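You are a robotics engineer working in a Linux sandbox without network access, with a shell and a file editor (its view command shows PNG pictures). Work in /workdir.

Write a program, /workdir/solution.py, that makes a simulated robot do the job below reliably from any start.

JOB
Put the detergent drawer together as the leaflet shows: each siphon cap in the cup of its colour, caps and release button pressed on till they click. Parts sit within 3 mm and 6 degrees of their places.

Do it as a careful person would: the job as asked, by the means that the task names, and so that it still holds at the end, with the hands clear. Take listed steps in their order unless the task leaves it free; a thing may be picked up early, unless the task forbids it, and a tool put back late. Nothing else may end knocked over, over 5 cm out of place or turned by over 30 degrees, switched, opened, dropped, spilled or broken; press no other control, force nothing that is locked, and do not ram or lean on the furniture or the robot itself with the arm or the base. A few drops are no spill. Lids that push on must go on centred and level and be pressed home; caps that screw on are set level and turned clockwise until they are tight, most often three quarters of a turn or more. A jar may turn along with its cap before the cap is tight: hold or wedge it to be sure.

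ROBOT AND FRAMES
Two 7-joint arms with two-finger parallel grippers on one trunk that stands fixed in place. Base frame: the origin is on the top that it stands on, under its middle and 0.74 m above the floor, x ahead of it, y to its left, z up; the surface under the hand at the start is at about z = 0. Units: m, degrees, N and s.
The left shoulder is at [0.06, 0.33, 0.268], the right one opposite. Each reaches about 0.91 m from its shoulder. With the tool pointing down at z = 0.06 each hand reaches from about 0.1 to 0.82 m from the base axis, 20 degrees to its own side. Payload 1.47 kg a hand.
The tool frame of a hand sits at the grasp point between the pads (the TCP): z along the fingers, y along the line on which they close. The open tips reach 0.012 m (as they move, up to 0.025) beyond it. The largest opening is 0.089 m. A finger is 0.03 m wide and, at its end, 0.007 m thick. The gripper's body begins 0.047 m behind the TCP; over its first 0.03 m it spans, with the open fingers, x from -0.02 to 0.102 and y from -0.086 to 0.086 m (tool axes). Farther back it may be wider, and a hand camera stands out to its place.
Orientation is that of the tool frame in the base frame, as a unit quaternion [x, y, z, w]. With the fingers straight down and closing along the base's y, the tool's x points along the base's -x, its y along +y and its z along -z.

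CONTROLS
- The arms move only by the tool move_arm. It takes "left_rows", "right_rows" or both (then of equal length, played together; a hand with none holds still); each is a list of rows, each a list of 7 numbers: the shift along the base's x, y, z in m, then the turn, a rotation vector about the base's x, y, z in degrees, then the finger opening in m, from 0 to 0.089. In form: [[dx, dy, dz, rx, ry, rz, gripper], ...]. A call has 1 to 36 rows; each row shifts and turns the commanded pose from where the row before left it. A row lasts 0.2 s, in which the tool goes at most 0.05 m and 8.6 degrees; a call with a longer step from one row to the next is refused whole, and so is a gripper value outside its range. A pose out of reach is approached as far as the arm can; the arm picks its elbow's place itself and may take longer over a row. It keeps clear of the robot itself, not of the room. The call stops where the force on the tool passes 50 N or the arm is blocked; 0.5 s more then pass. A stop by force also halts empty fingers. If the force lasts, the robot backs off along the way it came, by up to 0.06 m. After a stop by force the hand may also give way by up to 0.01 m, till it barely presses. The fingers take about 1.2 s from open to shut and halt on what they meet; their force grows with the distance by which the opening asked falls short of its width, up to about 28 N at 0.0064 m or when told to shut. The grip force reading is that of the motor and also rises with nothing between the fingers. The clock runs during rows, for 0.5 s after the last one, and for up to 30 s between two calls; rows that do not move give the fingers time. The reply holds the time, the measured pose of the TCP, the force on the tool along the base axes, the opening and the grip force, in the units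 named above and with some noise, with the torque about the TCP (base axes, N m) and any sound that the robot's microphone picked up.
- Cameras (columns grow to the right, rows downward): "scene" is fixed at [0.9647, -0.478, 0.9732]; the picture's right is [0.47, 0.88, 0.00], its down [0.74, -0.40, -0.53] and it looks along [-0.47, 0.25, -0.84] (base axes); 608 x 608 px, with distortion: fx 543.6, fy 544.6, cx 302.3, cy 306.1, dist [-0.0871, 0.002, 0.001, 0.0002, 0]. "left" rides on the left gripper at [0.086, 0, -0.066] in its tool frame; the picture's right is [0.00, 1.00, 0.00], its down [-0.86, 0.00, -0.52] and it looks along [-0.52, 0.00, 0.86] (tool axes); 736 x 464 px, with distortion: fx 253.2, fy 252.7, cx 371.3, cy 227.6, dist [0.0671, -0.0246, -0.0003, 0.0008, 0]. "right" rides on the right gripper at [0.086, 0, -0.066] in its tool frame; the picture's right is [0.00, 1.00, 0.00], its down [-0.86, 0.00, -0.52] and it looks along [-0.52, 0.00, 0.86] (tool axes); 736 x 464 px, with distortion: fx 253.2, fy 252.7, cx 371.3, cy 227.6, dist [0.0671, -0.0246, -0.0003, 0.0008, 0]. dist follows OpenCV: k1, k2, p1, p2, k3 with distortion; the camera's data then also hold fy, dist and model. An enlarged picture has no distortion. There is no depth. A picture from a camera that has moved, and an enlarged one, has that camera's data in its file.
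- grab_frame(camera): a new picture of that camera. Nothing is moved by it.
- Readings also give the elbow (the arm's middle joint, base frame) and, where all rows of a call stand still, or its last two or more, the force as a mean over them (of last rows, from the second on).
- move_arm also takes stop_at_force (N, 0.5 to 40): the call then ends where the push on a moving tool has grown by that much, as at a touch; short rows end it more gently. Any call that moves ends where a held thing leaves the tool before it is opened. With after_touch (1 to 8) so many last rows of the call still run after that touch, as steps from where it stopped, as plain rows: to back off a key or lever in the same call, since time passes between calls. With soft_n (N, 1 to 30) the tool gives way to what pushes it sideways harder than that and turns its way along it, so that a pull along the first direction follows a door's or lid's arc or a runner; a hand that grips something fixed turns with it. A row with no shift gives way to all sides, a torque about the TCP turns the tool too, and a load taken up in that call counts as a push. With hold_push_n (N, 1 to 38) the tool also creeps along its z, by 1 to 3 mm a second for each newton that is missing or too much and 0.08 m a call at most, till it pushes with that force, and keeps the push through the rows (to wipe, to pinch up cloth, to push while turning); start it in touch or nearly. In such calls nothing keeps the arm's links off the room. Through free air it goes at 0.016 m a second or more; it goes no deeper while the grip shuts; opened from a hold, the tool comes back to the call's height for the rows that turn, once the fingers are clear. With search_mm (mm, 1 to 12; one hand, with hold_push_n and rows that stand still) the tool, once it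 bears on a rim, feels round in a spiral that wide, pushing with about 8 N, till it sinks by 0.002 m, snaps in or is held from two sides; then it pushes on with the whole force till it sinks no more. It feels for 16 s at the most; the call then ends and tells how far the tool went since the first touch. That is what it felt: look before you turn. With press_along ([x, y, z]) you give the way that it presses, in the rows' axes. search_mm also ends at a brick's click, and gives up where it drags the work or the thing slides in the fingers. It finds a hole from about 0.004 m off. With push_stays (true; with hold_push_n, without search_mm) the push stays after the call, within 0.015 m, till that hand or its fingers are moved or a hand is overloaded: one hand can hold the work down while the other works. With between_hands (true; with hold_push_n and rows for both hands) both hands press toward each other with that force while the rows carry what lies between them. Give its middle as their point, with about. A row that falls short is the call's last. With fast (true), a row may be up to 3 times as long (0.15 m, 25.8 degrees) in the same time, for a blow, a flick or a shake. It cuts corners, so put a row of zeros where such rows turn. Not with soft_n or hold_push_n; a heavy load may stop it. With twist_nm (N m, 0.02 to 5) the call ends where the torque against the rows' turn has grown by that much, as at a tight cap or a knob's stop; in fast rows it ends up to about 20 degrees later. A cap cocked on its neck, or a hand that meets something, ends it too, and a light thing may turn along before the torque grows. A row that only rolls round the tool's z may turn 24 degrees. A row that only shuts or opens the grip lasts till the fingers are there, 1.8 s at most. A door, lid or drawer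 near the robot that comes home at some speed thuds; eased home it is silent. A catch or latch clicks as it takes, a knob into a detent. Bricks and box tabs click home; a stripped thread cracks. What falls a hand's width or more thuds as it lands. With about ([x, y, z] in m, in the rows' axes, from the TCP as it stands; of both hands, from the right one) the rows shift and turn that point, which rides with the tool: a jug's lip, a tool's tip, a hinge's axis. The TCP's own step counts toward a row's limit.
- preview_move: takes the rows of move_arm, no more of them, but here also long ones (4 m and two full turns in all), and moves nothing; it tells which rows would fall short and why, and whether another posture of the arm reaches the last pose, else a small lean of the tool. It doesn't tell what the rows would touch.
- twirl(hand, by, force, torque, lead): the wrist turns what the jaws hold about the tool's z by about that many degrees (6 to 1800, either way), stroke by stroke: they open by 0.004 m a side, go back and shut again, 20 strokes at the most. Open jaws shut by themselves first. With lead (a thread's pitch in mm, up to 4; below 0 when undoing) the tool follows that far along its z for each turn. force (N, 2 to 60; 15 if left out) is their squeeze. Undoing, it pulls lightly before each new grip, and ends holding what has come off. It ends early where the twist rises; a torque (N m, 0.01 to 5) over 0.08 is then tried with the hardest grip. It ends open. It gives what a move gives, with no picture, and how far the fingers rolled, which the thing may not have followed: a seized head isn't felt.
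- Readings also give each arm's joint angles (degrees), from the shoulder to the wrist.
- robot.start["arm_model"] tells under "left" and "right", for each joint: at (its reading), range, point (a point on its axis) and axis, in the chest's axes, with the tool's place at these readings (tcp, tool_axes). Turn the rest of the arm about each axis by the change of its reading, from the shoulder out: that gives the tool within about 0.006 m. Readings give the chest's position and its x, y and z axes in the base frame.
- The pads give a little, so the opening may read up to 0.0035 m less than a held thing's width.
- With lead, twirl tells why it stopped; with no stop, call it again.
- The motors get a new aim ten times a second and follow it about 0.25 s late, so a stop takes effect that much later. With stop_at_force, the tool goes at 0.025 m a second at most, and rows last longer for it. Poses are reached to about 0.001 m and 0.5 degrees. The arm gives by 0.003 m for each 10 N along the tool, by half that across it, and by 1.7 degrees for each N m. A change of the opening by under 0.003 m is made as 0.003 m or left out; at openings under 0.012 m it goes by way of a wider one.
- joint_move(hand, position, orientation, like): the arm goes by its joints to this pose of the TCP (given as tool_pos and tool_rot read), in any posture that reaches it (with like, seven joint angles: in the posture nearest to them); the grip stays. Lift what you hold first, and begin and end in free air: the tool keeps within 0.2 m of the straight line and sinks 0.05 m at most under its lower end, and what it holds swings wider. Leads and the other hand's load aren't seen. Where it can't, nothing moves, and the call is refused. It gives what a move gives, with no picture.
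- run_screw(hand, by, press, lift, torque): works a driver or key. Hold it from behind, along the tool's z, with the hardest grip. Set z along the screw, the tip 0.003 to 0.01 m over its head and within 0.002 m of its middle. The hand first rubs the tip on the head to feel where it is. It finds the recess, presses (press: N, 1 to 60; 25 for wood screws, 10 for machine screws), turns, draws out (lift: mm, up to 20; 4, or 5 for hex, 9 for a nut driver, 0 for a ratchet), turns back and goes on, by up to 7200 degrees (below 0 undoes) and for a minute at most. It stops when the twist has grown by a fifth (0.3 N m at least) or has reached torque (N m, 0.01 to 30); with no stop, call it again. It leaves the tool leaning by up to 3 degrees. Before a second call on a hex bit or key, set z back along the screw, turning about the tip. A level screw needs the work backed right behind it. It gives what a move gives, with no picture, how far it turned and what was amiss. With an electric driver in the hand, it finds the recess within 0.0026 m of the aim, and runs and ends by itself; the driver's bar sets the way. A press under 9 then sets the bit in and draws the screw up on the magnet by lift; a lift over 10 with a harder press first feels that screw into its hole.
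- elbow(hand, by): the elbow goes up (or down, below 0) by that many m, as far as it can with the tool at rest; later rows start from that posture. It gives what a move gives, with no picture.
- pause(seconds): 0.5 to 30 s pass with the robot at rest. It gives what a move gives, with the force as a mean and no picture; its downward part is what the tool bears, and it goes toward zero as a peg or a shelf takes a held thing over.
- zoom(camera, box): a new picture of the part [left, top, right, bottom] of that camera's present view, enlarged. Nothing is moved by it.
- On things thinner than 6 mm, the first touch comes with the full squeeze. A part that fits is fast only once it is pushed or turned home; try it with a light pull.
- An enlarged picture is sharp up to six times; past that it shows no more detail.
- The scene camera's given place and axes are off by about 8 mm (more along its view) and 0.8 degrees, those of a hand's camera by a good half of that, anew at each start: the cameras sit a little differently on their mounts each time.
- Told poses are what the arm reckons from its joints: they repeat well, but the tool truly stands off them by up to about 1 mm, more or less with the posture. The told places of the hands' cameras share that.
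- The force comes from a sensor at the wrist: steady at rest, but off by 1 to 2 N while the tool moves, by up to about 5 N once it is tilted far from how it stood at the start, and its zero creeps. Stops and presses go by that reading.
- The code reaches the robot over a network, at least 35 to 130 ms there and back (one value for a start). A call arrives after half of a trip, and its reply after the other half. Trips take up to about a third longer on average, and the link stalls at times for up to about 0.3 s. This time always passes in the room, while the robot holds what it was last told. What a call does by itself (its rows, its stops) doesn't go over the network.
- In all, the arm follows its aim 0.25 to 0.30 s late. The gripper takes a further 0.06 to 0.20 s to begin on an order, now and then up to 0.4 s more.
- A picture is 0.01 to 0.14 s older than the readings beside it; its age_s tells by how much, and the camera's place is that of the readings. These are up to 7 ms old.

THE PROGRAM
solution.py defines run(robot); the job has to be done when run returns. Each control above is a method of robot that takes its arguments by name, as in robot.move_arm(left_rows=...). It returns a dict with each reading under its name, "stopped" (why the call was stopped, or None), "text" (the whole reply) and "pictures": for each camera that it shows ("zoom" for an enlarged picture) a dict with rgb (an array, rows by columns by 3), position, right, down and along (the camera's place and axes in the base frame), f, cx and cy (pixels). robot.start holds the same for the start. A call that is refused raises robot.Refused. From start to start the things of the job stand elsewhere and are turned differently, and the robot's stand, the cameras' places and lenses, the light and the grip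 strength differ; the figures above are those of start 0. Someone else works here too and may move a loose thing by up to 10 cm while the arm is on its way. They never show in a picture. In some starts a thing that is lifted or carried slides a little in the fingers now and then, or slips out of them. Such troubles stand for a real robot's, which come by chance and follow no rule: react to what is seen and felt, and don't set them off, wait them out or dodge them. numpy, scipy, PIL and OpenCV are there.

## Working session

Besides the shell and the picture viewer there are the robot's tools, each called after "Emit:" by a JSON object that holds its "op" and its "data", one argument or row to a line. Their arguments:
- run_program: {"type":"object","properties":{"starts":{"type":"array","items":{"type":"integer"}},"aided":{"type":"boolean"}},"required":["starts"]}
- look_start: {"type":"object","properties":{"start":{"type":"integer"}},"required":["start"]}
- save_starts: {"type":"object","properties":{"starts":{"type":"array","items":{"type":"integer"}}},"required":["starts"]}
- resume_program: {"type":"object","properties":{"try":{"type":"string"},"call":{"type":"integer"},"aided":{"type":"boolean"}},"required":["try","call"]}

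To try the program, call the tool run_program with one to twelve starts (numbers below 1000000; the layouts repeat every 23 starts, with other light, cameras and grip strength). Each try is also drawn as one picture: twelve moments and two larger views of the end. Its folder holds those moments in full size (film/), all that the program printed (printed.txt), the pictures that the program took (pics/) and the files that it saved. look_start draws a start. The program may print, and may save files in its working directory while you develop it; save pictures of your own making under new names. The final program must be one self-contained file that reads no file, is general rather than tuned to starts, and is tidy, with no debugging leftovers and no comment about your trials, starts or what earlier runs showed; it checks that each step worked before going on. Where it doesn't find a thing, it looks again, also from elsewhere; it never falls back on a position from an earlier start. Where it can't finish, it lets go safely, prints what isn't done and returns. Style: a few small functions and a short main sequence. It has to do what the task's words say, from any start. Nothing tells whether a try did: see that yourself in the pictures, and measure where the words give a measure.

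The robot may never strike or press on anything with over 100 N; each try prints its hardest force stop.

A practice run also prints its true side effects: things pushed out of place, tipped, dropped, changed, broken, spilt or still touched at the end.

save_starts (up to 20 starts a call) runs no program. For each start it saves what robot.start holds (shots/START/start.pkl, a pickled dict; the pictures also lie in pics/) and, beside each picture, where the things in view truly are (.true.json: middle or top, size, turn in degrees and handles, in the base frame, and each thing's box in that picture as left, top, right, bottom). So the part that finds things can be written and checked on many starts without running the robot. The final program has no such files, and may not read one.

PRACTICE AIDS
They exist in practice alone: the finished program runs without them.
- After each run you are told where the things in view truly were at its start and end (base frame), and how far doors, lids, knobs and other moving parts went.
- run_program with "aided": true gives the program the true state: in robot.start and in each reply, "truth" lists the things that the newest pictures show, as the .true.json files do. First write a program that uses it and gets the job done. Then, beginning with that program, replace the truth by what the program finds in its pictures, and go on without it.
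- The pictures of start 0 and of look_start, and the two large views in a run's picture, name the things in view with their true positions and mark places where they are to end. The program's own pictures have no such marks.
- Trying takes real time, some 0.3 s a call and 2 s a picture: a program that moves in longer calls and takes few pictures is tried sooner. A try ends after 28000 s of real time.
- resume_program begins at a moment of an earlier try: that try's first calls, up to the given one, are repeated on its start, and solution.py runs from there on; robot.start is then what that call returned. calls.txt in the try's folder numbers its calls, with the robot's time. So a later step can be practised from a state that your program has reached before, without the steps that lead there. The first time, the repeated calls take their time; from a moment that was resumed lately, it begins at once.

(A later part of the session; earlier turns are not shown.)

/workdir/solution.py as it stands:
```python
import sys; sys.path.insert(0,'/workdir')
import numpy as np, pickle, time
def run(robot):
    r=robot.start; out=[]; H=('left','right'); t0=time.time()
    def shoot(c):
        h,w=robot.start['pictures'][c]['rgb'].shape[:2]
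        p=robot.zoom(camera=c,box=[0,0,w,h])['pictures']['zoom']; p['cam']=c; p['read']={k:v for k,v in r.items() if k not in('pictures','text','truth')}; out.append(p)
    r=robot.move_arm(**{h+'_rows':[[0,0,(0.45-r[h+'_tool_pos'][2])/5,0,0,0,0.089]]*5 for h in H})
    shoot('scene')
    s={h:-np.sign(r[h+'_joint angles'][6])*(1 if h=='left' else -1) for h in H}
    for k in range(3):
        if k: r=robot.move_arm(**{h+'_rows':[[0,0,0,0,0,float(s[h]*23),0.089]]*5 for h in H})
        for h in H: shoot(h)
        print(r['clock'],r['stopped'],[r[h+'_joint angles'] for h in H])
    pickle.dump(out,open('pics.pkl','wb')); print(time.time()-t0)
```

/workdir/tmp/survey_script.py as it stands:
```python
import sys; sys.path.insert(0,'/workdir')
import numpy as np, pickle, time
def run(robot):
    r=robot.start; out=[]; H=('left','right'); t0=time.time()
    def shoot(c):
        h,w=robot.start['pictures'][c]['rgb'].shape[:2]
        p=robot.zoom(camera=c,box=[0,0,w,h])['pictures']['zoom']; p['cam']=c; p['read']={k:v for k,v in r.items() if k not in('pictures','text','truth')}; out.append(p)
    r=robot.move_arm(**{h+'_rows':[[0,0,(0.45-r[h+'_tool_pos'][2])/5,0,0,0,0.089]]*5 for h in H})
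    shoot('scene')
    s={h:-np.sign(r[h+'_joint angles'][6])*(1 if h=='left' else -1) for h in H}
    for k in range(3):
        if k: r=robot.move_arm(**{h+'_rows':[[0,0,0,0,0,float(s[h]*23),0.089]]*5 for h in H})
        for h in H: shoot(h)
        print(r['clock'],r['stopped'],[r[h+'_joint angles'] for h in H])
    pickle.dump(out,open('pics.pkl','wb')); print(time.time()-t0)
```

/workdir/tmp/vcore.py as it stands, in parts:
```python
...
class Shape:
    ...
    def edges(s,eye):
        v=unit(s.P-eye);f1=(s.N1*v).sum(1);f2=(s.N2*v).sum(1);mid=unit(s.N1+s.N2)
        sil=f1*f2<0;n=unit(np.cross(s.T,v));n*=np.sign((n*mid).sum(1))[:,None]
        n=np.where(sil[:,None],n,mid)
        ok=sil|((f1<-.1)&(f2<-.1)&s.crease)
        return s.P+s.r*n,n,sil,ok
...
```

Emit:
{"op": "run_program", "data": {
  "starts": [1,2,4,5,7,8,10,12,14,15,19,21]
}}

```text
start 1: the program ran to its end; ended at 6 s after 10 calls; force stops 0; side effects: none; picture: runs/010_start1/film.png
truly, at the start (base frame, m): detergent drawer middle [0.332, 0.354, 0.023], turned 135.0 degrees; drawer divider middle [0.25, 0.097, 0.036], turned -133.0 degrees; liquid flap middle [0.218, 0.127, 0.035], turned -43.0 degrees; softener cup middle [0.276, -0.012, 0.016], turned 54.0 degrees; bleach cup middle [0.407, 0.178, 0.016], turned -135.0 degrees; cup cover middle [0.467, 0.538, 0.009], turned 42.0 degrees; drawer front middle [0.539, 0.44, 0.029], turned -46.0 degrees; blue siphon cap middle [0.292, 0.221, 0.008], turned 167.0 degrees; green siphon cap middle [0.032, 0.16, 0.008], turned 82.0 degrees; release button middle [0.438, 0.234, 0.009], turned -33.0 degrees; leaflet middle [0.633, 0.183, 0.133], turned -132.0 degrees; slotted block middle [0.234, 0.112, 0.01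], turned -133.0 degrees
truly, at the end (base frame, m): detergent drawer middle [0.332, 0.354, 0.023], turned 135.0 degrees; drawer divider middle [0.25, 0.097, 0.036], turned -133.0 degrees; liquid flap middle [0.218, 0.127, 0.035], turned -43.0 degrees; softener cup middle [0.276, -0.012, 0.016], turned 54.0 degrees; bleach cup middle [0.407, 0.178, 0.016], turned -135.0 degrees; cup cover middle [0.467, 0.538, 0.009], turned 42.0 degrees; drawer front middle [0.539, 0.44, 0.029], turned -46.0 degrees; blue siphon cap middle [0.292, 0.221, 0.008], turned 167.0 degrees; green siphon cap middle [0.032, 0.16, 0.008], turned 82.0 degrees; release button middle [0.438, 0.234, 0.009], turned -33.0 degrees; leaflet middle [0.633, 0.183, 0.133], turned -132.0 degrees
1.9 None [[-61.2, -12.7, 33.9, 90.9, 7.2, 99.6, 153.4], [45.1, 40.5, 4.4, 20.9, -3.3, 118.6, -133.2]]
3.8 None [[-48.6, -11.1, 23.9, 90.8, 4.7, 99.4, 40.5], [49.2, 38.9, -11.5, 24.1, 8.0, 117.4, -21.0]]
5.6 None [[-38.0, -10.5, 15.1, 91.0, 2.9, 99.2, -72.8], [50.5, 41.1, -19.7, 20.5, 14.7, 119.2, 92.8]]
28.354141235351562

start 2: the program ran to its end; ended at 6 s after 10 calls; force stops 0; side effects: none; picture: runs/010_start2/film.png
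truly, at the start (base frame, m): detergent drawer middle [0.333, -0.172, 0.023], turned -54.0 degrees; drawer divider middle [0.435, -0.386, 0.036], turned -50.0 degrees; liquid flap middle [0.401, -0.414, 0.035], turned 40.0 degrees; softener cup middle [0.351, -0.506, 0.016], turned -62.0 degrees; bleach cup middle [0.287, -0.317, 0.016], turned -87.0 degrees; cup cover middle [0.104, -0.187, 0.009], turned 72.0 degrees; drawer front middle [0.185, 0.098, 0.029], turned -90.0 degrees; blue siphon cap middle [0.182, -0.331, 0.008], turned -9.0 degrees; green siphon cap middle [0.491, -0.308, 0.008], turned -89.0 degrees; release button middle [0.184, -0.061, 0.009], turned 72.0 degrees; leaflet middle [0.534, -0.026, 0.133], turned -53.0 degrees; slotted block middle [0.418, -0.4, 0.01], turned -50.0 degrees
truly, at the end (base frame, m): detergent drawer middle [0.333, -0.172, 0.023], turned -54.0 degrees; drawer divider middle [0.435, -0.386, 0.036], turned -50.0 degrees; liquid flap middle [0.401, -0.414, 0.035], turned 40.0 degrees; softener cup middle [0.351, -0.506, 0.016], turned -62.0 degrees; bleach cup middle [0.287, -0.317, 0.016], turned -87.0 degrees; cup cover middle [0.104, -0.187, 0.009], turned 72.0 degrees; drawer front middle [0.185, 0.098, 0.029], turned -90.0 degrees; blue siphon cap middle [0.182, -0.331, 0.008], turned -9.0 degrees; green siphon cap middle [0.491, -0.308, 0.008], turned -89.0 degrees; release button middle [0.184, -0.061, 0.009], turned 72.0 degrees; leaflet middle [0.534, -0.026, 0.133], turned -53.0 degrees
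1.7 None [[37.3, 28.9, 13.5, 40.1, -6.9, 111.4, -133.4], [-61.8, -18.2, 23.9, 96.5, 7.4, 100.1, 142.4]]
3.6 None [[44.3, 29.0, -1.0, 39.4, 0.6, 111.7, -21.3], [-45.9, -16.5, 12.2, 96.5, 3.5, 99.7, 31.1]]
5.6 None [[50.9, 29.4, -15.1, 39.4, 8.0, 111.9, 90.8], [-28.1, -16.1, -1.5, 96.6, -0.5, 99.5, -79.8]]
26.568713903427124

start 4: the program ran to its end; ended at 6 s after 10 calls; force stops 0; side effects: none; picture: runs/010_start4/film.png
truly, at the start (base frame, m): detergent drawer middle [0.269, -0.5, 0.023], turned -11.0 degrees; drawer divider middle [0.654, -0.412, 0.036], turned -34.0 degrees; liquid flap middle [0.629, -0.449, 0.035], turned 56.0 degrees; softener cup middle [0.441, -0.671, 0.016], turned 180.0 degrees; bleach cup middle [0.56, -0.77, 0.016], turned 77.0 degrees; cup cover middle [0.151, -0.226, 0.009], turned -42.0 degrees; drawer front middle [0.001, -0.135, 0.029], turned -61.0 degrees; blue siphon cap middle [0.403, -0.335, 0.008], turned 76.0 degrees; green siphon cap middle [0.518, -0.373, 0.008], turned -73.0 degrees; release button middle [0.202, -0.122, 0.009], turned 136.0 degrees; leaflet middle [0.433, -0.068, 0.133], turned -58.0 degrees
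truly, at the end (base frame, m): detergent drawer middle [0.269, -0.5, 0.023], turned -11.0 degrees; drawer divider middle [0.654, -0.412, 0.036], turned -34.0 degrees; liquid flap middle [0.629, -0.449, 0.035], turned 56.0 degrees; softener cup middle [0.441, -0.671, 0.016], turned 180.0 degrees; bleach cup middle [0.56, -0.77, 0.016], turned 77.0 degrees; cup cover middle [0.151, -0.226, 0.009], turned -42.0 degrees; drawer front middle [0.001, -0.135, 0.029], turned -61.0 degrees; blue siphon cap middle [0.403, -0.335, 0.008], turned 76.0 degrees; green siphon cap middle [0.518, -0.373, 0.008], turned -73.0 degrees; release button middle [0.202, -0.122, 0.009], turned 136.0 degrees; leaflet middle [0.433, -0.068, 0.133], turned -58.0 degrees
1.8 None [[42.5, 14.0, 10.4, 62.3, -2.6, 103.7, -128.1], [-73.3, -10.4, 1.4, 91.2, 0.2, 99.2, 108.1]]
3.8 None [[49.1, 14.2, 1.7, 61.8, -0.5, 104.1, -14.0], [-60.9, -10.4, -9.0, 90.9, -1.7, 99.5, -5.4]]
5.8 None [[55.8, 14.2, -7.2, 62.0, 1.9, 103.8, 99.5], [-53.2, -10.9, -15.4, 91.2, -3.0, 99.3, -119.0]]
26.13908052444458

start 5: the program ran to its end; ended at 6 s after 10 calls; force stops 0; side effects: none; picture: runs/010_start5/film.png
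truly, at the start (base frame, m): detergent drawer middle [0.323, -0.374, 0.023], turned -121.0 degrees; drawer divider middle [0.619, -0.425, 0.036], turned -50.0 degrees; liquid flap middle [0.586, -0.453, 0.035], turned 40.0 degrees; softener cup middle [0.346, -0.627, 0.016], turned -52.0 degrees; bleach cup middle [0.493, -0.605, 0.016], turned -120.0 degrees; cup cover middle [0.357, -0.15, 0.009], turned -59.0 degrees; drawer front middle [0.14, -0.09, 0.029], turned -159.0 degrees; blue siphon cap middle [0.151, -0.23, 0.008], turned 11.0 degrees; green siphon cap middle [0.493, -0.7, 0.008], turned 34.0 degrees; release button middle [0.221, -0.283, 0.009], turned -60.0 degrees; leaflet middle [0.564, -0.071, 0.133], turned -45.0 degrees
truly, at the end (base frame, m): detergent drawer middle [0.323, -0.374, 0.023], turned -121.0 degrees; drawer divider middle [0.619, -0.425, 0.036], turned -50.0 degrees; liquid flap middle [0.586, -0.453, 0.035], turned 40.0 degrees; softener cup middle [0.346, -0.627, 0.016], turned -52.0 degrees; bleach cup middle [0.493, -0.605, 0.016], turned -120.0 degrees; cup cover middle [0.357, -0.15, 0.009], turned -59.0 degrees; drawer front middle [0.14, -0.09, 0.029], turned -159.0 degrees; blue siphon cap middle [0.151, -0.23, 0.008], turned 11.0 degrees; green siphon cap middle [0.493, -0.7, 0.008], turned 34.0 degrees; release button middle [0.221, -0.283, 0.009], turned -60.0 degrees; leaflet middle [0.564, -0.071, 0.133], turned -45.0 degrees
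1.6 None [[45.1, 11.1, 4.9, 66.2, -0.9, 102.7, -130.3], [-67.4, -10.4, -3.5, 91.3, -0.6, 99.3, 108.9]]
3.7 None [[50.2, 11.4, -1.4, 65.8, 0.2, 103.0, -16.2], [-55.5, -10.6, -13.5, 91.1, -2.6, 99.3, -4.6]]
5.6 None [[55.5, 11.2, -8.1, 66.1, 1.8, 102.8, 97.9], [-47.3, -11.5, -20.2, 91.5, -4.1, 99.0, -118.0]]
25.997586727142334

start 7: the program ran to its end; ended at 6 s after 10 calls; force stops 0; side effects: none; picture: runs/010_start7/film.png
truly, at the start (base frame, m): detergent drawer middle [0.274, 0.411, 0.023], turned 22.0 degrees; drawer divider middle [0.249, 0.085, 0.036], turned -107.0 degrees; liquid flap middle [0.207, 0.098, 0.035], turned -17.0 degrees; softener cup middle [0.076, 0.137, 0.016], turned 27.0 degrees; bleach cup middle [0.377, 0.303, 0.016], turned 132.0 degrees; cup cover middle [0.51, 0.346, 0.009], turned 53.0 degrees; drawer front middle [0.523, 0.518, 0.029], turned 94.0 degrees; blue siphon cap middle [0.407, 0.188, 0.008], turned 113.0 degrees; green siphon cap middle [0.191, 0.207, 0.008], turned 101.0 degrees; release button middle [0.43, 0.391, 0.009], turned -149.0 degrees; leaflet middle [0.549, 0.098, 0.133], turned -136.0 degrees; slotted block middle [0.228, 0.091, 0.01], turned -107.0 degrees
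truly, at the end (base frame, m): detergent drawer middle [0.274, 0.411, 0.023], turned 22.0 degrees; drawer divider middle [0.249, 0.085, 0.036], turned -107.0 degrees; liquid flap middle [0.207, 0.098, 0.035], turned -17.0 degrees; softener cup middle [0.076, 0.137, 0.016], turned 27.0 degrees; bleach cup middle [0.377, 0.303, 0.016], turned 132.0 degrees; cup cover middle [0.51, 0.346, 0.009], turned 53.0 degrees; drawer front middle [0.523, 0.518, 0.029], turned 94.0 degrees; blue siphon cap middle [0.407, 0.188, 0.008], turned 113.0 degrees; green siphon cap middle [0.191, 0.207, 0.008], turned 101.0 degrees; release button middle [0.43, 0.391, 0.009], turned -149.0 degrees; leaflet middle [0.549, 0.098, 0.133], turned -136.0 degrees
1.6 None [[-54.9, -23.8, 17.5, 101.8, 7.1, 100.9, 142.6], [35.2, 22.5, 10.7, 50.2, -4.2, 107.6, -136.2]]
3.6 None [[-31.5, -22.3, 1.4, 101.9, 0.6, 100.4, 34.6], [43.0, 22.4, -2.1, 49.7, 0.8, 107.9, -23.5]]
5.5 None [[-11.5, -23.0, -12.5, 101.9, -5.0, 100.7, -74.3], [50.9, 22.7, -15.2, 50.2, 6.2, 107.8, 89.1]]
25.709089994430542

start 8: the program ran to its end; ended at 5 s after 10 calls; force stops 0; side effects: none; picture: runs/010_start8/film.png
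truly, at the start (base frame, m): detergent drawer middle [0.225, -0.474, 0.023], turned -53.0 degrees; drawer divider middle [0.492, -0.487, 0.036], turned -53.0 degrees; liquid flap middle [0.457, -0.514, 0.035], turned 37.0 degrees; softener cup middle [0.377, -0.603, 0.016], turned 12.0 degrees; bleach cup middle [0.489, -0.692, 0.016], turned 107.0 degrees; cup cover middle [0.284, -0.274, 0.009], turned -124.0 degrees; drawer front middle [0.151, -0.159, 0.029], turned 118.0 degrees; blue siphon cap middle [0.447, -0.306, 0.008], turned 32.0 degrees; green siphon cap middle [0.404, -0.374, 0.008], turned 111.0 degrees; release button middle [0.375, -0.309, 0.009], turned -155.0 degrees; leaflet middle [0.54, -0.117, 0.133], turned -52.0 degrees; slotted block middle [0.474, -0.501, 0.01], turned -53.0 degrees
truly, at the end (base frame, m): detergent drawer middle [0.225, -0.474, 0.023], turned -53.0 degrees; drawer divider middle [0.492, -0.487, 0.036], turned -53.0 degrees; liquid flap middle [0.457, -0.514, 0.035], turned 37.0 degrees; softener cup middle [0.377, -0.603, 0.016], turned 12.0 degrees; bleach cup middle [0.489, -0.692, 0.016], turned 107.0 degrees; cup cover middle [0.284, -0.274, 0.009], turned -124.0 degrees; drawer front middle [0.151, -0.159, 0.029], turned 118.0 degrees; blue siphon cap middle [0.447, -0.306, 0.008], turned 32.0 degrees; green siphon cap middle [0.404, -0.374, 0.008], turned 111.0 degrees; release button middle [0.375, -0.309, 0.009], turned -155.0 degrees; leaflet middle [0.54, -0.117, 0.133], turned -52.0 degrees
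1.8 None [[43.5, 14.3, 9.3, 61.9, -2.4, 103.9, -128.1], [-70.2, -10.5, -1.1, 91.2, -0.2, 99.2, 108.6]]
3.6 None [[50.0, 14.5, 0.7, 61.4, -0.2, 104.2, -14.2], [-58.0, -10.6, -11.4, 91.0, -2.2, 99.5, -4.9]]
5.3 None [[56.7, 14.3, -8.2, 61.9, 2.2, 103.8, 99.5], [-50.1, -11.2, -18.0, 91.3, -3.5, 99.2, -118.5]]
25.63390851020813

start 10: the program ran to its end; ended at 6 s after 10 calls; force stops 0; side effects: none; picture: runs/010_start10/film.png
truly, at the start (base frame, m): detergent drawer middle [0.361, -0.361, 0.023], turned 138.0 degrees; drawer divider middle [0.554, -0.51, 0.036], turned -44.0 degrees; liquid flap middle [0.523, -0.542, 0.035], turned 46.0 degrees; softener cup middle [0.23, -0.446, 0.016], turned -73.0 degrees; bleach cup middle [0.555, -0.668, 0.016], turned -127.0 degrees; cup cover middle [0.188, -0.15, 0.009], turned 48.0 degrees; blue siphon cap middle [0.507, -0.39, 0.008], turned 50.0 degrees; green siphon cap middle [0.291, -0.535, 0.008], turned -38.0 degrees; release button middle [0.333, -0.163, 0.009], turned -163.0 degrees; leaflet middle [0.549, -0.142, 0.133], turned -35.0 degrees; slotted block middle [0.538, -0.526, 0.01], turned -44.0 degrees
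truly, at the end (base frame, m): detergent drawer middle [0.361, -0.361, 0.023], turned 138.0 degrees; drawer divider middle [0.554, -0.51, 0.036], turned -44.0 degrees; liquid flap middle [0.523, -0.542, 0.035], turned 46.0 degrees; softener cup middle [0.23, -0.446, 0.016], turned -73.0 degrees; bleach cup middle [0.555, -0.668, 0.016], turned -127.0 degrees; cup cover middle [0.188, -0.15, 0.009], turned 48.0 degrees; drawer front middle [0.052, -0.07, 0.029], turned -44.0 degrees; blue siphon cap middle [0.507, -0.39, 0.008], turned 50.0 degrees; green siphon cap middle [0.291, -0.535, 0.008], turned -38.0 degrees; release button middle [0.333, -0.163, 0.009], turned -163.0 degrees; leaflet middle [0.549, -0.142, 0.133], turned -35.0 degrees
1.6 None [[33.3, 21.9, 13.2, 51.3, -5.2, 107.3, -135.8], [-62.3, -18.5, 23.9, 96.8, 7.5, 100.1, 141.9]]
3.5 None [[41.3, 21.7, 0.2, 51.1, -0.1, 107.3, -23.3], [-45.4, -16.7, 11.4, 96.7, 3.3, 99.8, 30.9]]
5.4 None [[49.3, 22.0, -12.6, 51.1, 4.9, 107.3, 89.1], [-30.9, -16.4, 0.3, 96.9, 0.0, 99.5, -80.7]]
27.00401210784912

start 12: the program ran to its end; ended at 7 s after 10 calls; force stops 0; side effects: none; picture: runs/010_start12/film.png
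truly, at the start (base frame, m): detergent drawer middle [0.482, -0.254, 0.023], turned -122.0 degrees; drawer divider middle [0.221, -0.141, 0.036], turned 121.0 degrees; liquid flap middle [0.259, -0.119, 0.035], turned -149.0 degrees; softener cup middle [0.375, 0.015, 0.016], turned -64.0 degrees; bleach cup middle [0.276, -0.301, 0.016], turned -109.0 degrees; cup cover middle [0.522, -0.501, 0.009], turned -107.0 degrees; drawer front middle [0.616, -0.299, 0.029], turned 129.0 degrees; blue siphon cap middle [0.326, -0.231, 0.008], turned -176.0 degrees; green siphon cap middle [0.087, -0.209, 0.008], turned 179.0 degrees; release button middle [0.327, -0.43, 0.009], turned -165.0 degrees; leaflet middle [0.251, -0.557, 0.133], turned 137.0 degrees; slotted block middle [0.24, -0.13, 0.01], turned 121.0 degrees
truly, at the end (base frame, m): detergent drawer middle [0.482, -0.254, 0.023], turned -122.0 degrees; drawer divider middle [0.221, -0.141, 0.036], turned 121.0 degrees; liquid flap middle [0.259, -0.119, 0.035], turned -149.0 degrees; softener cup middle [0.375, 0.015, 0.016], turned -64.0 degrees; bleach cup middle [0.276, -0.301, 0.016], turned -109.0 degrees; cup cover middle [0.522, -0.501, 0.009], turned -107.0 degrees; drawer front middle [0.616, -0.299, 0.029], turned 129.0 degrees; blue siphon cap middle [0.326, -0.231, 0.008], turned -176.0 degrees; green siphon cap middle [0.087, -0.209, 0.008], turned 179.0 degrees; release button middle [0.327, -0.43, 0.009], turned -165.0 degrees; leaflet middle [0.251, -0.557, 0.133], turned 137.0 degrees
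1.9 None [[44.1, 40.9, 7.9, 19.7, -5.9, 119.3, -132.7], [-58.7, -25.1, 18.7, 102.5, 8.0, 101.3, 140.0]]
4.4 None [[48.3, 38.6, -8.6, 24.2, 5.8, 117.6, -20.7], [-35.3, -23.2, 3.0, 102.7, 1.3, 100.5, 32.5]]
6.6 None [[47.0, 37.8, -4.1, 25.3, 3.0, 116.8, 95.3], [-12.8, -23.9, -12.4, 102.4, -5.1, 100.9, -75.1]]
30.455580949783325

start 14: the program ran to its end; ended at 5 s after 10 calls; force stops 0; side effects: none; picture: runs/010_start14/film.png
truly, at the start (base frame, m): detergent drawer middle [0.294, -0.295, 0.023], turned 104.0 degrees; drawer divider middle [0.529, -0.394, 0.036], turned -45.0 degrees; liquid flap middle [0.498, -0.426, 0.035], turned 45.0 degrees; softener cup middle [0.594, -0.639, 0.016], turned -43.0 degrees; bleach cup middle [0.727, -0.484, 0.016], turned -141.0 degrees; cup cover middle [0.119, -0.122, 0.009], turned -95.0 degrees; drawer front middle [0.203, 0.029, 0.029], turned 152.0 degrees; blue siphon cap middle [0.388, -0.205, 0.008], turned -39.0 degrees; green siphon cap middle [0.374, -0.525, 0.008], turned 88.0 degrees; release button middle [0.489, -0.256, 0.009], turned -3.0 degrees; leaflet middle [0.533, -0.074, 0.133], turned -43.0 degrees; slotted block middle [0.514, -0.41, 0.01], turned -45.0 degrees
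truly, at the end (base frame, m): detergent drawer middle [0.294, -0.295, 0.023], turned 104.0 degrees; drawer divider middle [0.529, -0.394, 0.036], turned -45.0 degrees; liquid flap middle [0.498, -0.426, 0.035], turned 45.0 degrees; softener cup middle [0.594, -0.639, 0.016], turned -43.0 degrees; bleach cup middle [0.727, -0.484, 0.016], turned -141.0 degrees; cup cover middle [0.119, -0.122, 0.009], turned -95.0 degrees; drawer front middle [0.203, 0.029, 0.029], turned 152.0 degrees; blue siphon cap middle [0.388, -0.205, 0.008], turned -39.0 degrees; green siphon cap middle [0.374, -0.525, 0.008], turned 88.0 degrees; release button middle [0.489, -0.256, 0.009], turned -3.0 degrees; leaflet middle [0.533, -0.074, 0.133], turned -43.0 degrees
1.7 None [[35.4, 21.7, 9.8, 51.3, -3.8, 107.2, -136.6], [-63.1, -17.8, 25.9, 96.0, 7.9, 100.1, 143.1]]
3.5 None [[43.4, 21.9, -2.9, 50.7, 1.1, 107.5, -23.6], [-46.8, -16.0, 13.9, 95.9, 3.8, 99.8, 32.1]]
5.3 None [[51.0, 22.2, -15.5, 51.0, 6.0, 107.4, 88.6], [-29.4, -15.5, 0.3, 96.1, 0.1, 99.5, -79.1]]
24.278461694717407

start 15: the program ran to its end; ended at 6 s after 10 calls; force stops 0; side effects: none; picture: runs/010_start15/film.png
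truly, at the start (base frame, m): detergent drawer middle [0.302, 0.234, 0.023], turned -167.0 degrees; drawer divider middle [0.174, 0.022, 0.036], turned -139.0 degrees; liquid flap middle [0.145, 0.055, 0.035], turned -49.0 degrees; softener cup middle [0.208, 0.404, 0.016], turned 77.0 degrees; bleach cup middle [0.065, -0.123, 0.016], turned 99.0 degrees; cup cover middle [0.307, 0.508, 0.009], turned 100.0 degrees; drawer front middle [0.506, 0.526, 0.029], turned -176.0 degrees; blue siphon cap middle [0.405, 0.472, 0.008], turned -139.0 degrees; green siphon cap middle [-0.001, 0.15, 0.008], turned -169.0 degrees; release button middle [0.498, 0.333, 0.009], turned 52.0 degrees; leaflet middle [0.518, 0.098, 0.133], turned -138.0 degrees
truly, at the end (base frame, m): detergent drawer middle [0.302, 0.234, 0.023], turned -167.0 degrees; drawer divider middle [0.174, 0.022, 0.036], turned -139.0 degrees; liquid flap middle [0.145, 0.055, 0.035], turned -49.0 degrees; softener cup middle [0.208, 0.404, 0.016], turned 77.0 degrees; bleach cup middle [0.065, -0.123, 0.016], turned 99.0 degrees; cup cover middle [0.307, 0.508, 0.009], turned 100.0 degrees; drawer front middle [0.506, 0.526, 0.029], turned -176.0 degrees; blue siphon cap middle [0.405, 0.472, 0.008], turned -139.0 degrees; green siphon cap middle [-0.001, 0.15, 0.008], turned -169.0 degrees; release button middle [0.498, 0.333, 0.009], turned 52.0 degrees; leaflet middle [0.518, 0.098, 0.133], turned -138.0 degrees
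1.8 None [[-27.8, -12.8, 2.3, 93.6, 0.5, 99.2, 154.5], [35.4, 21.4, 9.5, 51.7, -3.6, 107.1, -136.8]]
3.9 None [[-16.0, -12.7, -7.2, 93.3, -1.7, 99.4, 41.2], [43.1, 21.2, -2.7, 51.7, 1.1, 107.1, -24.0]]
5.8 None [[-3.8, -13.5, -17.1, 93.6, -4.1, 99.2, -71.3], [50.8, 21.6, -15.2, 51.7, 5.7, 107.2, 88.6]]
26.35889482498169

start 19: the program ran to its end; ended at 5 s after 10 calls; force stops 0; side effects: none; picture: runs/010_start19/film.png
truly, at the start (base frame, m): detergent drawer middle [0.393, 0.213, 0.023], turned 56.0 degrees; drawer divider middle [0.243, 0.011, 0.036], turned -122.0 degrees; liquid flap middle [0.205, 0.034, 0.035], turned -32.0 degrees; softener cup middle [0.113, 0.092, 0.016], turned 23.0 degrees; bleach cup middle [0.208, 0.262, 0.016], turned -108.0 degrees; cup cover middle [0.385, 0.583, 0.009], turned -161.0 degrees; drawer front middle [0.7, 0.558, 0.029], turned -123.0 degrees; blue siphon cap middle [0.605, 0.353, 0.008], turned -29.0 degrees; green siphon cap middle [0.1, -0.063, 0.008], turned -46.0 degrees; release button middle [0.688, 0.412, 0.009], turned -147.0 degrees; leaflet middle [0.505, 0.024, 0.133], turned -134.0 degrees; slotted block middle [0.224, 0.022, 0.01], turned -122.0 degrees
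truly, at the end (base frame, m): detergent drawer middle [0.393, 0.213, 0.023], turned 56.0 degrees; drawer divider middle [0.243, 0.011, 0.036], turned -122.0 degrees; liquid flap middle [0.205, 0.034, 0.035], turned -32.0 degrees; softener cup middle [0.113, 0.092, 0.016], turned 23.0 degrees; bleach cup middle [0.208, 0.262, 0.016], turned -108.0 degrees; cup cover middle [0.385, 0.583, 0.009], turned -161.0 degrees; drawer front middle [0.7, 0.558, 0.029], turned -123.0 degrees; blue siphon cap middle [0.605, 0.353, 0.008], turned -29.0 degrees; green siphon cap middle [0.1, -0.063, 0.008], turned -46.0 degrees; release button middle [0.688, 0.412, 0.009], turned -147.0 degrees; leaflet middle [0.505, 0.024, 0.133], turned -134.0 degrees
1.6 None [[-40.5, -14.5, 10.0, 95.0, 2.6, 99.3, 149.7], [29.4, 26.1, 15.9, 44.9, -7.3, 109.6, -138.8]]
3.3 None [[-26.1, -14.0, -1.4, 94.7, -0.3, 99.5, 37.3], [37.0, 25.9, 1.7, 44.3, -0.7, 109.8, -26.5]]
5.0 None [[-12.0, -14.6, -12.6, 94.9, -3.3, 99.4, -75.0], [44.7, 25.7, -12.5, 45.2, 5.8, 109.4, 85.6]]
24.79439902305603

start 21: the program ran to its end; ended at 6 s after 10 calls; force stops 0; side effects: none; picture: runs/010_start21/film.png
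truly, at the start (base frame, m): detergent drawer middle [0.255, -0.415, 0.023], turned 115.0 degrees; drawer divider middle [0.606, -0.471, 0.036], turned -55.0 degrees; liquid flap middle [0.57, -0.496, 0.035], turned 35.0 degrees; softener cup middle [0.517, -0.564, 0.016], turned -18.0 degrees; bleach cup middle [0.461, -0.299, 0.016], turned -64.0 degrees; cup cover middle [0.014, -0.216, 0.009], turned -132.0 degrees; drawer front middle [0.271, -0.095, 0.029], turned 171.0 degrees; blue siphon cap middle [0.07, -0.442, 0.008], turned 125.0 degrees; green siphon cap middle [0.505, -0.742, 0.008], turned -43.0 degrees; release button middle [0.172, -0.241, 0.009], turned -8.0 degrees; leaflet middle [0.543, -0.101, 0.133], turned -47.0 degrees
truly, at the end (base frame, m): detergent drawer middle [0.255, -0.415, 0.023], turned 115.0 degrees; drawer divider middle [0.606, -0.471, 0.036], turned -55.0 degrees; liquid flap middle [0.57, -0.496, 0.035], turned 35.0 degrees; softener cup middle [0.517, -0.564, 0.016], turned -18.0 degrees; bleach cup middle [0.461, -0.299, 0.016], turned -64.0 degrees; cup cover middle [0.014, -0.216, 0.009], turned -132.0 degrees; drawer front middle [0.271, -0.095, 0.029], turned 171.0 degrees; blue siphon cap middle [0.07, -0.442, 0.008], turned 125.0 degrees; green siphon cap middle [0.505, -0.742, 0.008], turned -43.0 degrees; release button middle [0.172, -0.241, 0.009], turned -8.0 degrees; leaflet middle [0.543, -0.101, 0.133], turned -47.0 degrees
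1.8 None [[31.7, 21.8, 15.5, 51.5, -5.9, 107.3, -135.6], [-69.3, -10.5, -2.0, 91.3, -0.4, 99.1, 108.7]]
3.8 None [[39.9, 21.8, 2.4, 50.9, -0.9, 107.5, -23.0], [-57.1, -10.6, -12.2, 91.1, -2.3, 99.4, -4.6]]
5.6 None [[48.0, 21.8, -10.8, 51.1, 4.3, 107.4, 89.7], [-49.9, -11.2, -18.2, 91.3, -3.5, 99.2, -118.4]]
27.173850774765015
```

```bash
cd /workdir; cp solution.py tmp/survey_script.py; ls runs; cat > src/a_base.py <<'E'
"""Puts the detergent drawer together as its leaflet shows. Lengths are in mm, angles in degrees.

Each part is found by fitting a model of its edges to the hand camera's pictures. A grasp is planned that suits
both where the part lies and where it belongs, with a set-down between if need be. The part is lined up in the
hand against the drawer, lowered by feel, and checked by sight.
"""
import itertools
import time

import cv2
import numpy as np
from scipy.optimize import least_squares
from scipy.spatial import ConvexHull
from scipy.spatial.transform import Rotation

# ---------------------------------------------------------------- geometry

X, Y, Z = np.eye(3)
CORNERS = np.array(list(itertools.product((-1, 1), repeat=3)))
inv = np.linalg.inv
chance = np.random.default_rng(0)


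class Setback(Exception):
    """A step did not work."""


def norm(v):
    return np.sqrt((v * v).sum(-1))


def unit(v):
    return v / np.maximum(norm(v), 1e-9)[..., None]


def pose(place=(0, 0, 0), turn=(0, 0, 0)):
    """4 x 4 matrices from places and rotation vectors."""
    place, turn = np.broadcast_arrays(np.asarray(place, float), np.asarray(turn, float))
    T = np.zeros(place.shape[:-1] + (4, 4))
    T[..., :3, :3] = Rotation.from_rotvec(np.radians(turn).reshape(-1, 3)).as_matrix().reshape(place.shape + (3,))
    T[..., :3, 3], T[..., 3, 3] = place, 1
    return T


def spins(step, axis=Z):
    return pose(turn=np.arange(0, 360, step)[:, None] * axis)


def raised(T, height):
    return pose(np.multiply.outer(height, Z)) @ T


def carry(T, points):
    return points @ T[..., :3, :3].swapaxes(-1, -2) + T[..., None, :3, 3]


def difference(A, B):
    """The shift and the turn, in the base's axes, that take pose A to pose B."""
    R = B[..., :3, :3] @ A[..., :3, :3].swapaxes(-1, -2)
    turn = np.degrees(Rotation.from_matrix(R.reshape(-1, 3, 3)).as_rotvec()).reshape(R.shape[:-1])
    return B[..., :3, 3] - A[..., :3, 3], turn


def moved(T, shift, turn, about):
    """Pose T turned about a point and shifted, in the base's axes."""
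    return pose(about + shift, turn) @ pose(-about) @ T


def as_boxes(rows):
    """Rows of (x0, x1, y0, y1, z0, z1) as rows of (middle, half size)."""
    ends = np.array([row[:6] for row in rows], float).reshape(-1, 3, 2)
    return np.stack([ends.mean(2), np.ptp(ends, axis=2) / 2], 1)


def corners(boxes):
    return (boxes[:, :1] + boxes[:, 1:] * CORNERS).reshape(-1, 3)


def bounds(points):
    return as_boxes([np.c_[points.min(0), points.max(0)].ravel()])


def box_gap(boxes, T, others):
    """How far the boxes, placed by each pose T, stay from the other boxes at least."""
    own = T[:, :3, :3].swapaxes(1, 2)
    crossed = unit(np.cross(own[:, :, None], np.eye(3)).reshape(-1, 9, 3) + 1e-6)
    axes = np.concatenate([own, np.broadcast_to(np.eye(3), own.shape), crossed], 1).swapaxes(1, 2)
    apart = abs((carry(T, boxes[:, 0]) @ axes)[:, :, None] - (others[:, 0] @ axes)[:, None])
    return (apart - (boxes[:, 1] @ abs(own @ axes))[:, :, None] - (others[:, 1] @ abs(axes))[:, None]).max(3).min((1, 2))


def ball_gap(points, radii, boxes):
    """How far each set of balls stays from the boxes."""
    return np.min([(norm(np.maximum(abs(points - middle) - half, 0)) - radii).min(-1) for middle, half in boxes], 0)


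def hidden(points, eye, boxes):
    """Which points have one of the boxes between them and the eye."""
    slope = 1 / (eye - points + 1e-9)[:, None]
    middle, half = (boxes[:, 0] - points[:, None]) * slope, (boxes[:, 1] - .45) * abs(slope)
    enter, leave = (middle - half).max(2), (middle + half).min(2)
    return (enter < leave) & (leave > 0) & (enter < 1)


# ---------------------------------------------------------------- the things

def box_edges(boxes, bevels):
    """Points along the boxes' edges, as rows of (point, tangent, normal, normal, radius, box number)."""
    for number, ((middle, half), bevel) in enumerate(zip(boxes, bevels)):
        for axis, i, j in itertools.product(range(3), (-1, 1), (-1, 1)):
            along, u, v = np.roll(np.eye(3), -axis, 0)
            count = int(np.clip(half[axis] / 2, 1, 25))
            for t in (np.arange(count) + .5) / count * 2 - 1:
                point = middle + (half - bevel) * (t * along + i * u + j * v)
                beside = point + (bevel + .4 * np.array([[1, -1], [-1, 1], [1, 1]])) @ [i * u, j * v]
                if not (abs(beside[:, None] - boxes[:, 0]) < boxes[:, 1]).all(2).any():
                    yield [*point, *along, *i * u, *j * v, bevel, number]


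def round_edges(x, y, outline):
    """The same for the rims and flanks of a turned shape, whose outline is a list of (radius, z)."""
    steps = unit(np.diff(outline, axis=0))
    for (radius, z), before, after in zip(outline[1:], steps, steps[1:]):
        if before[0] * after[1] > before[1] * after[0]:
            for out in spins(15)[:, :3, 0]:
                yield [*[x, y, z] + radius * out, *np.cross(Z, out), *before[1] * out - before[0] * Z,
                       *after[1] * out - after[0] * Z, 0, -1]
    for (radius, low), (upper, high) in zip(outline, outline[1:]):
        if radius == upper:
            for z, i, j in itertools.product(np.arange(low + 1.5, high, 3), (-1, 1), (-1, 1)):
                yield [x, y, z, *Z, *i * X, *j * Y, radius, -2]


class Thing:
    """A shape of bevelled boxes and turned pieces, with its pose T once it has been seen."""

    def __init__(self, name, colour, boxes=(), rounds=(), turn=360):
        self.name, self.colour, self.T = name, colour, None
        self.twins = spins(turn)
        shafts = [(x, y, r, low, high) for x, y, outline in rounds
                  for (r, low), (upper, high) in zip(outline, outline[1:]) if r == upper and high > low]
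        self.boxes, self.cores = (as_boxes([*boxes, *[(x - k * r, x + k * r, y - k * r, y + k * r, low - 1.5 * (k == 1) * (low > 4), high)
                                                      for x, y, r, low, high in shafts]]) for k in (1, .7))
        self.solids = [corners(box[None]) for box in self.boxes[:len(boxes)]]
        self.solids += [np.vstack([r * spins(30)[:, :3, 0] + [x, y, z] for z in (low, high)]) for x, y, r, low, high in shafts]
        self.edges = np.array([*box_edges(self.boxes[:len(boxes)], [box[6] for box in boxes]),
                               *[row for shape in rounds for row in round_edges(*shape)]])
        self.outer = bounds(corners(self.boxes))
        self.middle, self.radius = self.outer[0, 0], norm(self.outer[0, 1])
        self.rests = self.stable_rests()

    def stable_rests(self):
        """The different poses in which the thing can stay on a table, upright first."""
        weight = np.average(self.boxes[:, 0], 0, self.boxes[:, 1].prod(1))
        planes = ConvexHull(corners(self.boxes)).equations
        rests = []
        for *down, offset in sorted(planes.tolist(), key=lambda plane: (round(plane[2], 3), plane[0])):
            rest = pose(-offset * Z, np.degrees(Rotation.align_vectors([-Z], [down])[0].as_rotvec()))
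            height = carry(rest, weight)[0, 2]
            foot = weight + height * (np.array(down) + .13 * spins(45)[:, :3, 0] @ rest[:3, :3])
            known = any((self.twins[:, :3, :3] @ down @ -other[2, :3]).max() > .999 for other in rests)
            if (foot @ planes[:, :3].T + planes[:, 3]).max() < .01 and not known:
                rests.append(rest)
        return rests

    def centre(self, T=None):
        return carry(self.T if T is None else T, self.middle)[..., 0, :]

    def edges_seen(self, eye):
        """The edge points that show from the eye (own frame), their tangents and normals, and which are outline."""
        points, tangents, first, second = self.edges[:, :12].reshape(-1, 4, 3).swapaxes(0, 1)
        radius, number = self.edges[:, 12:].T
        rays = unit(points - eye)
        facing = (first * rays).sum(1), (second * rays).sum(1)
        outline = facing[0] * facing[1] < 0
        across = unit(np.cross(tangents, rays))
        across *= np.sign((across * (first + second)).sum(1))[:, None]
        normals = np.where(outline[:, None], across, unit(first + second))
        points = points + radius[:, None] * normals
        shown = outline | (np.maximum(*facing) < -.1) & (number > -2) & (radius < 2)
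        shown &= ~(hidden(points + .2 * normals, eye, self.cores) & (number[:, None] != np.arange(len(self.cores)))).any(1)
        return points[shown], tangents[shown], normals[shown], outline[shown]
E
```

```text
003_start9
004_start9
005_start0
006_start9
008_start9
009_start0
009_start3
009_start6
010_start1
010_start10
010_start12
010_start14
010_start15
010_start19
010_start2
010_start21
010_start4
010_start5
010_start7
010_start8
```

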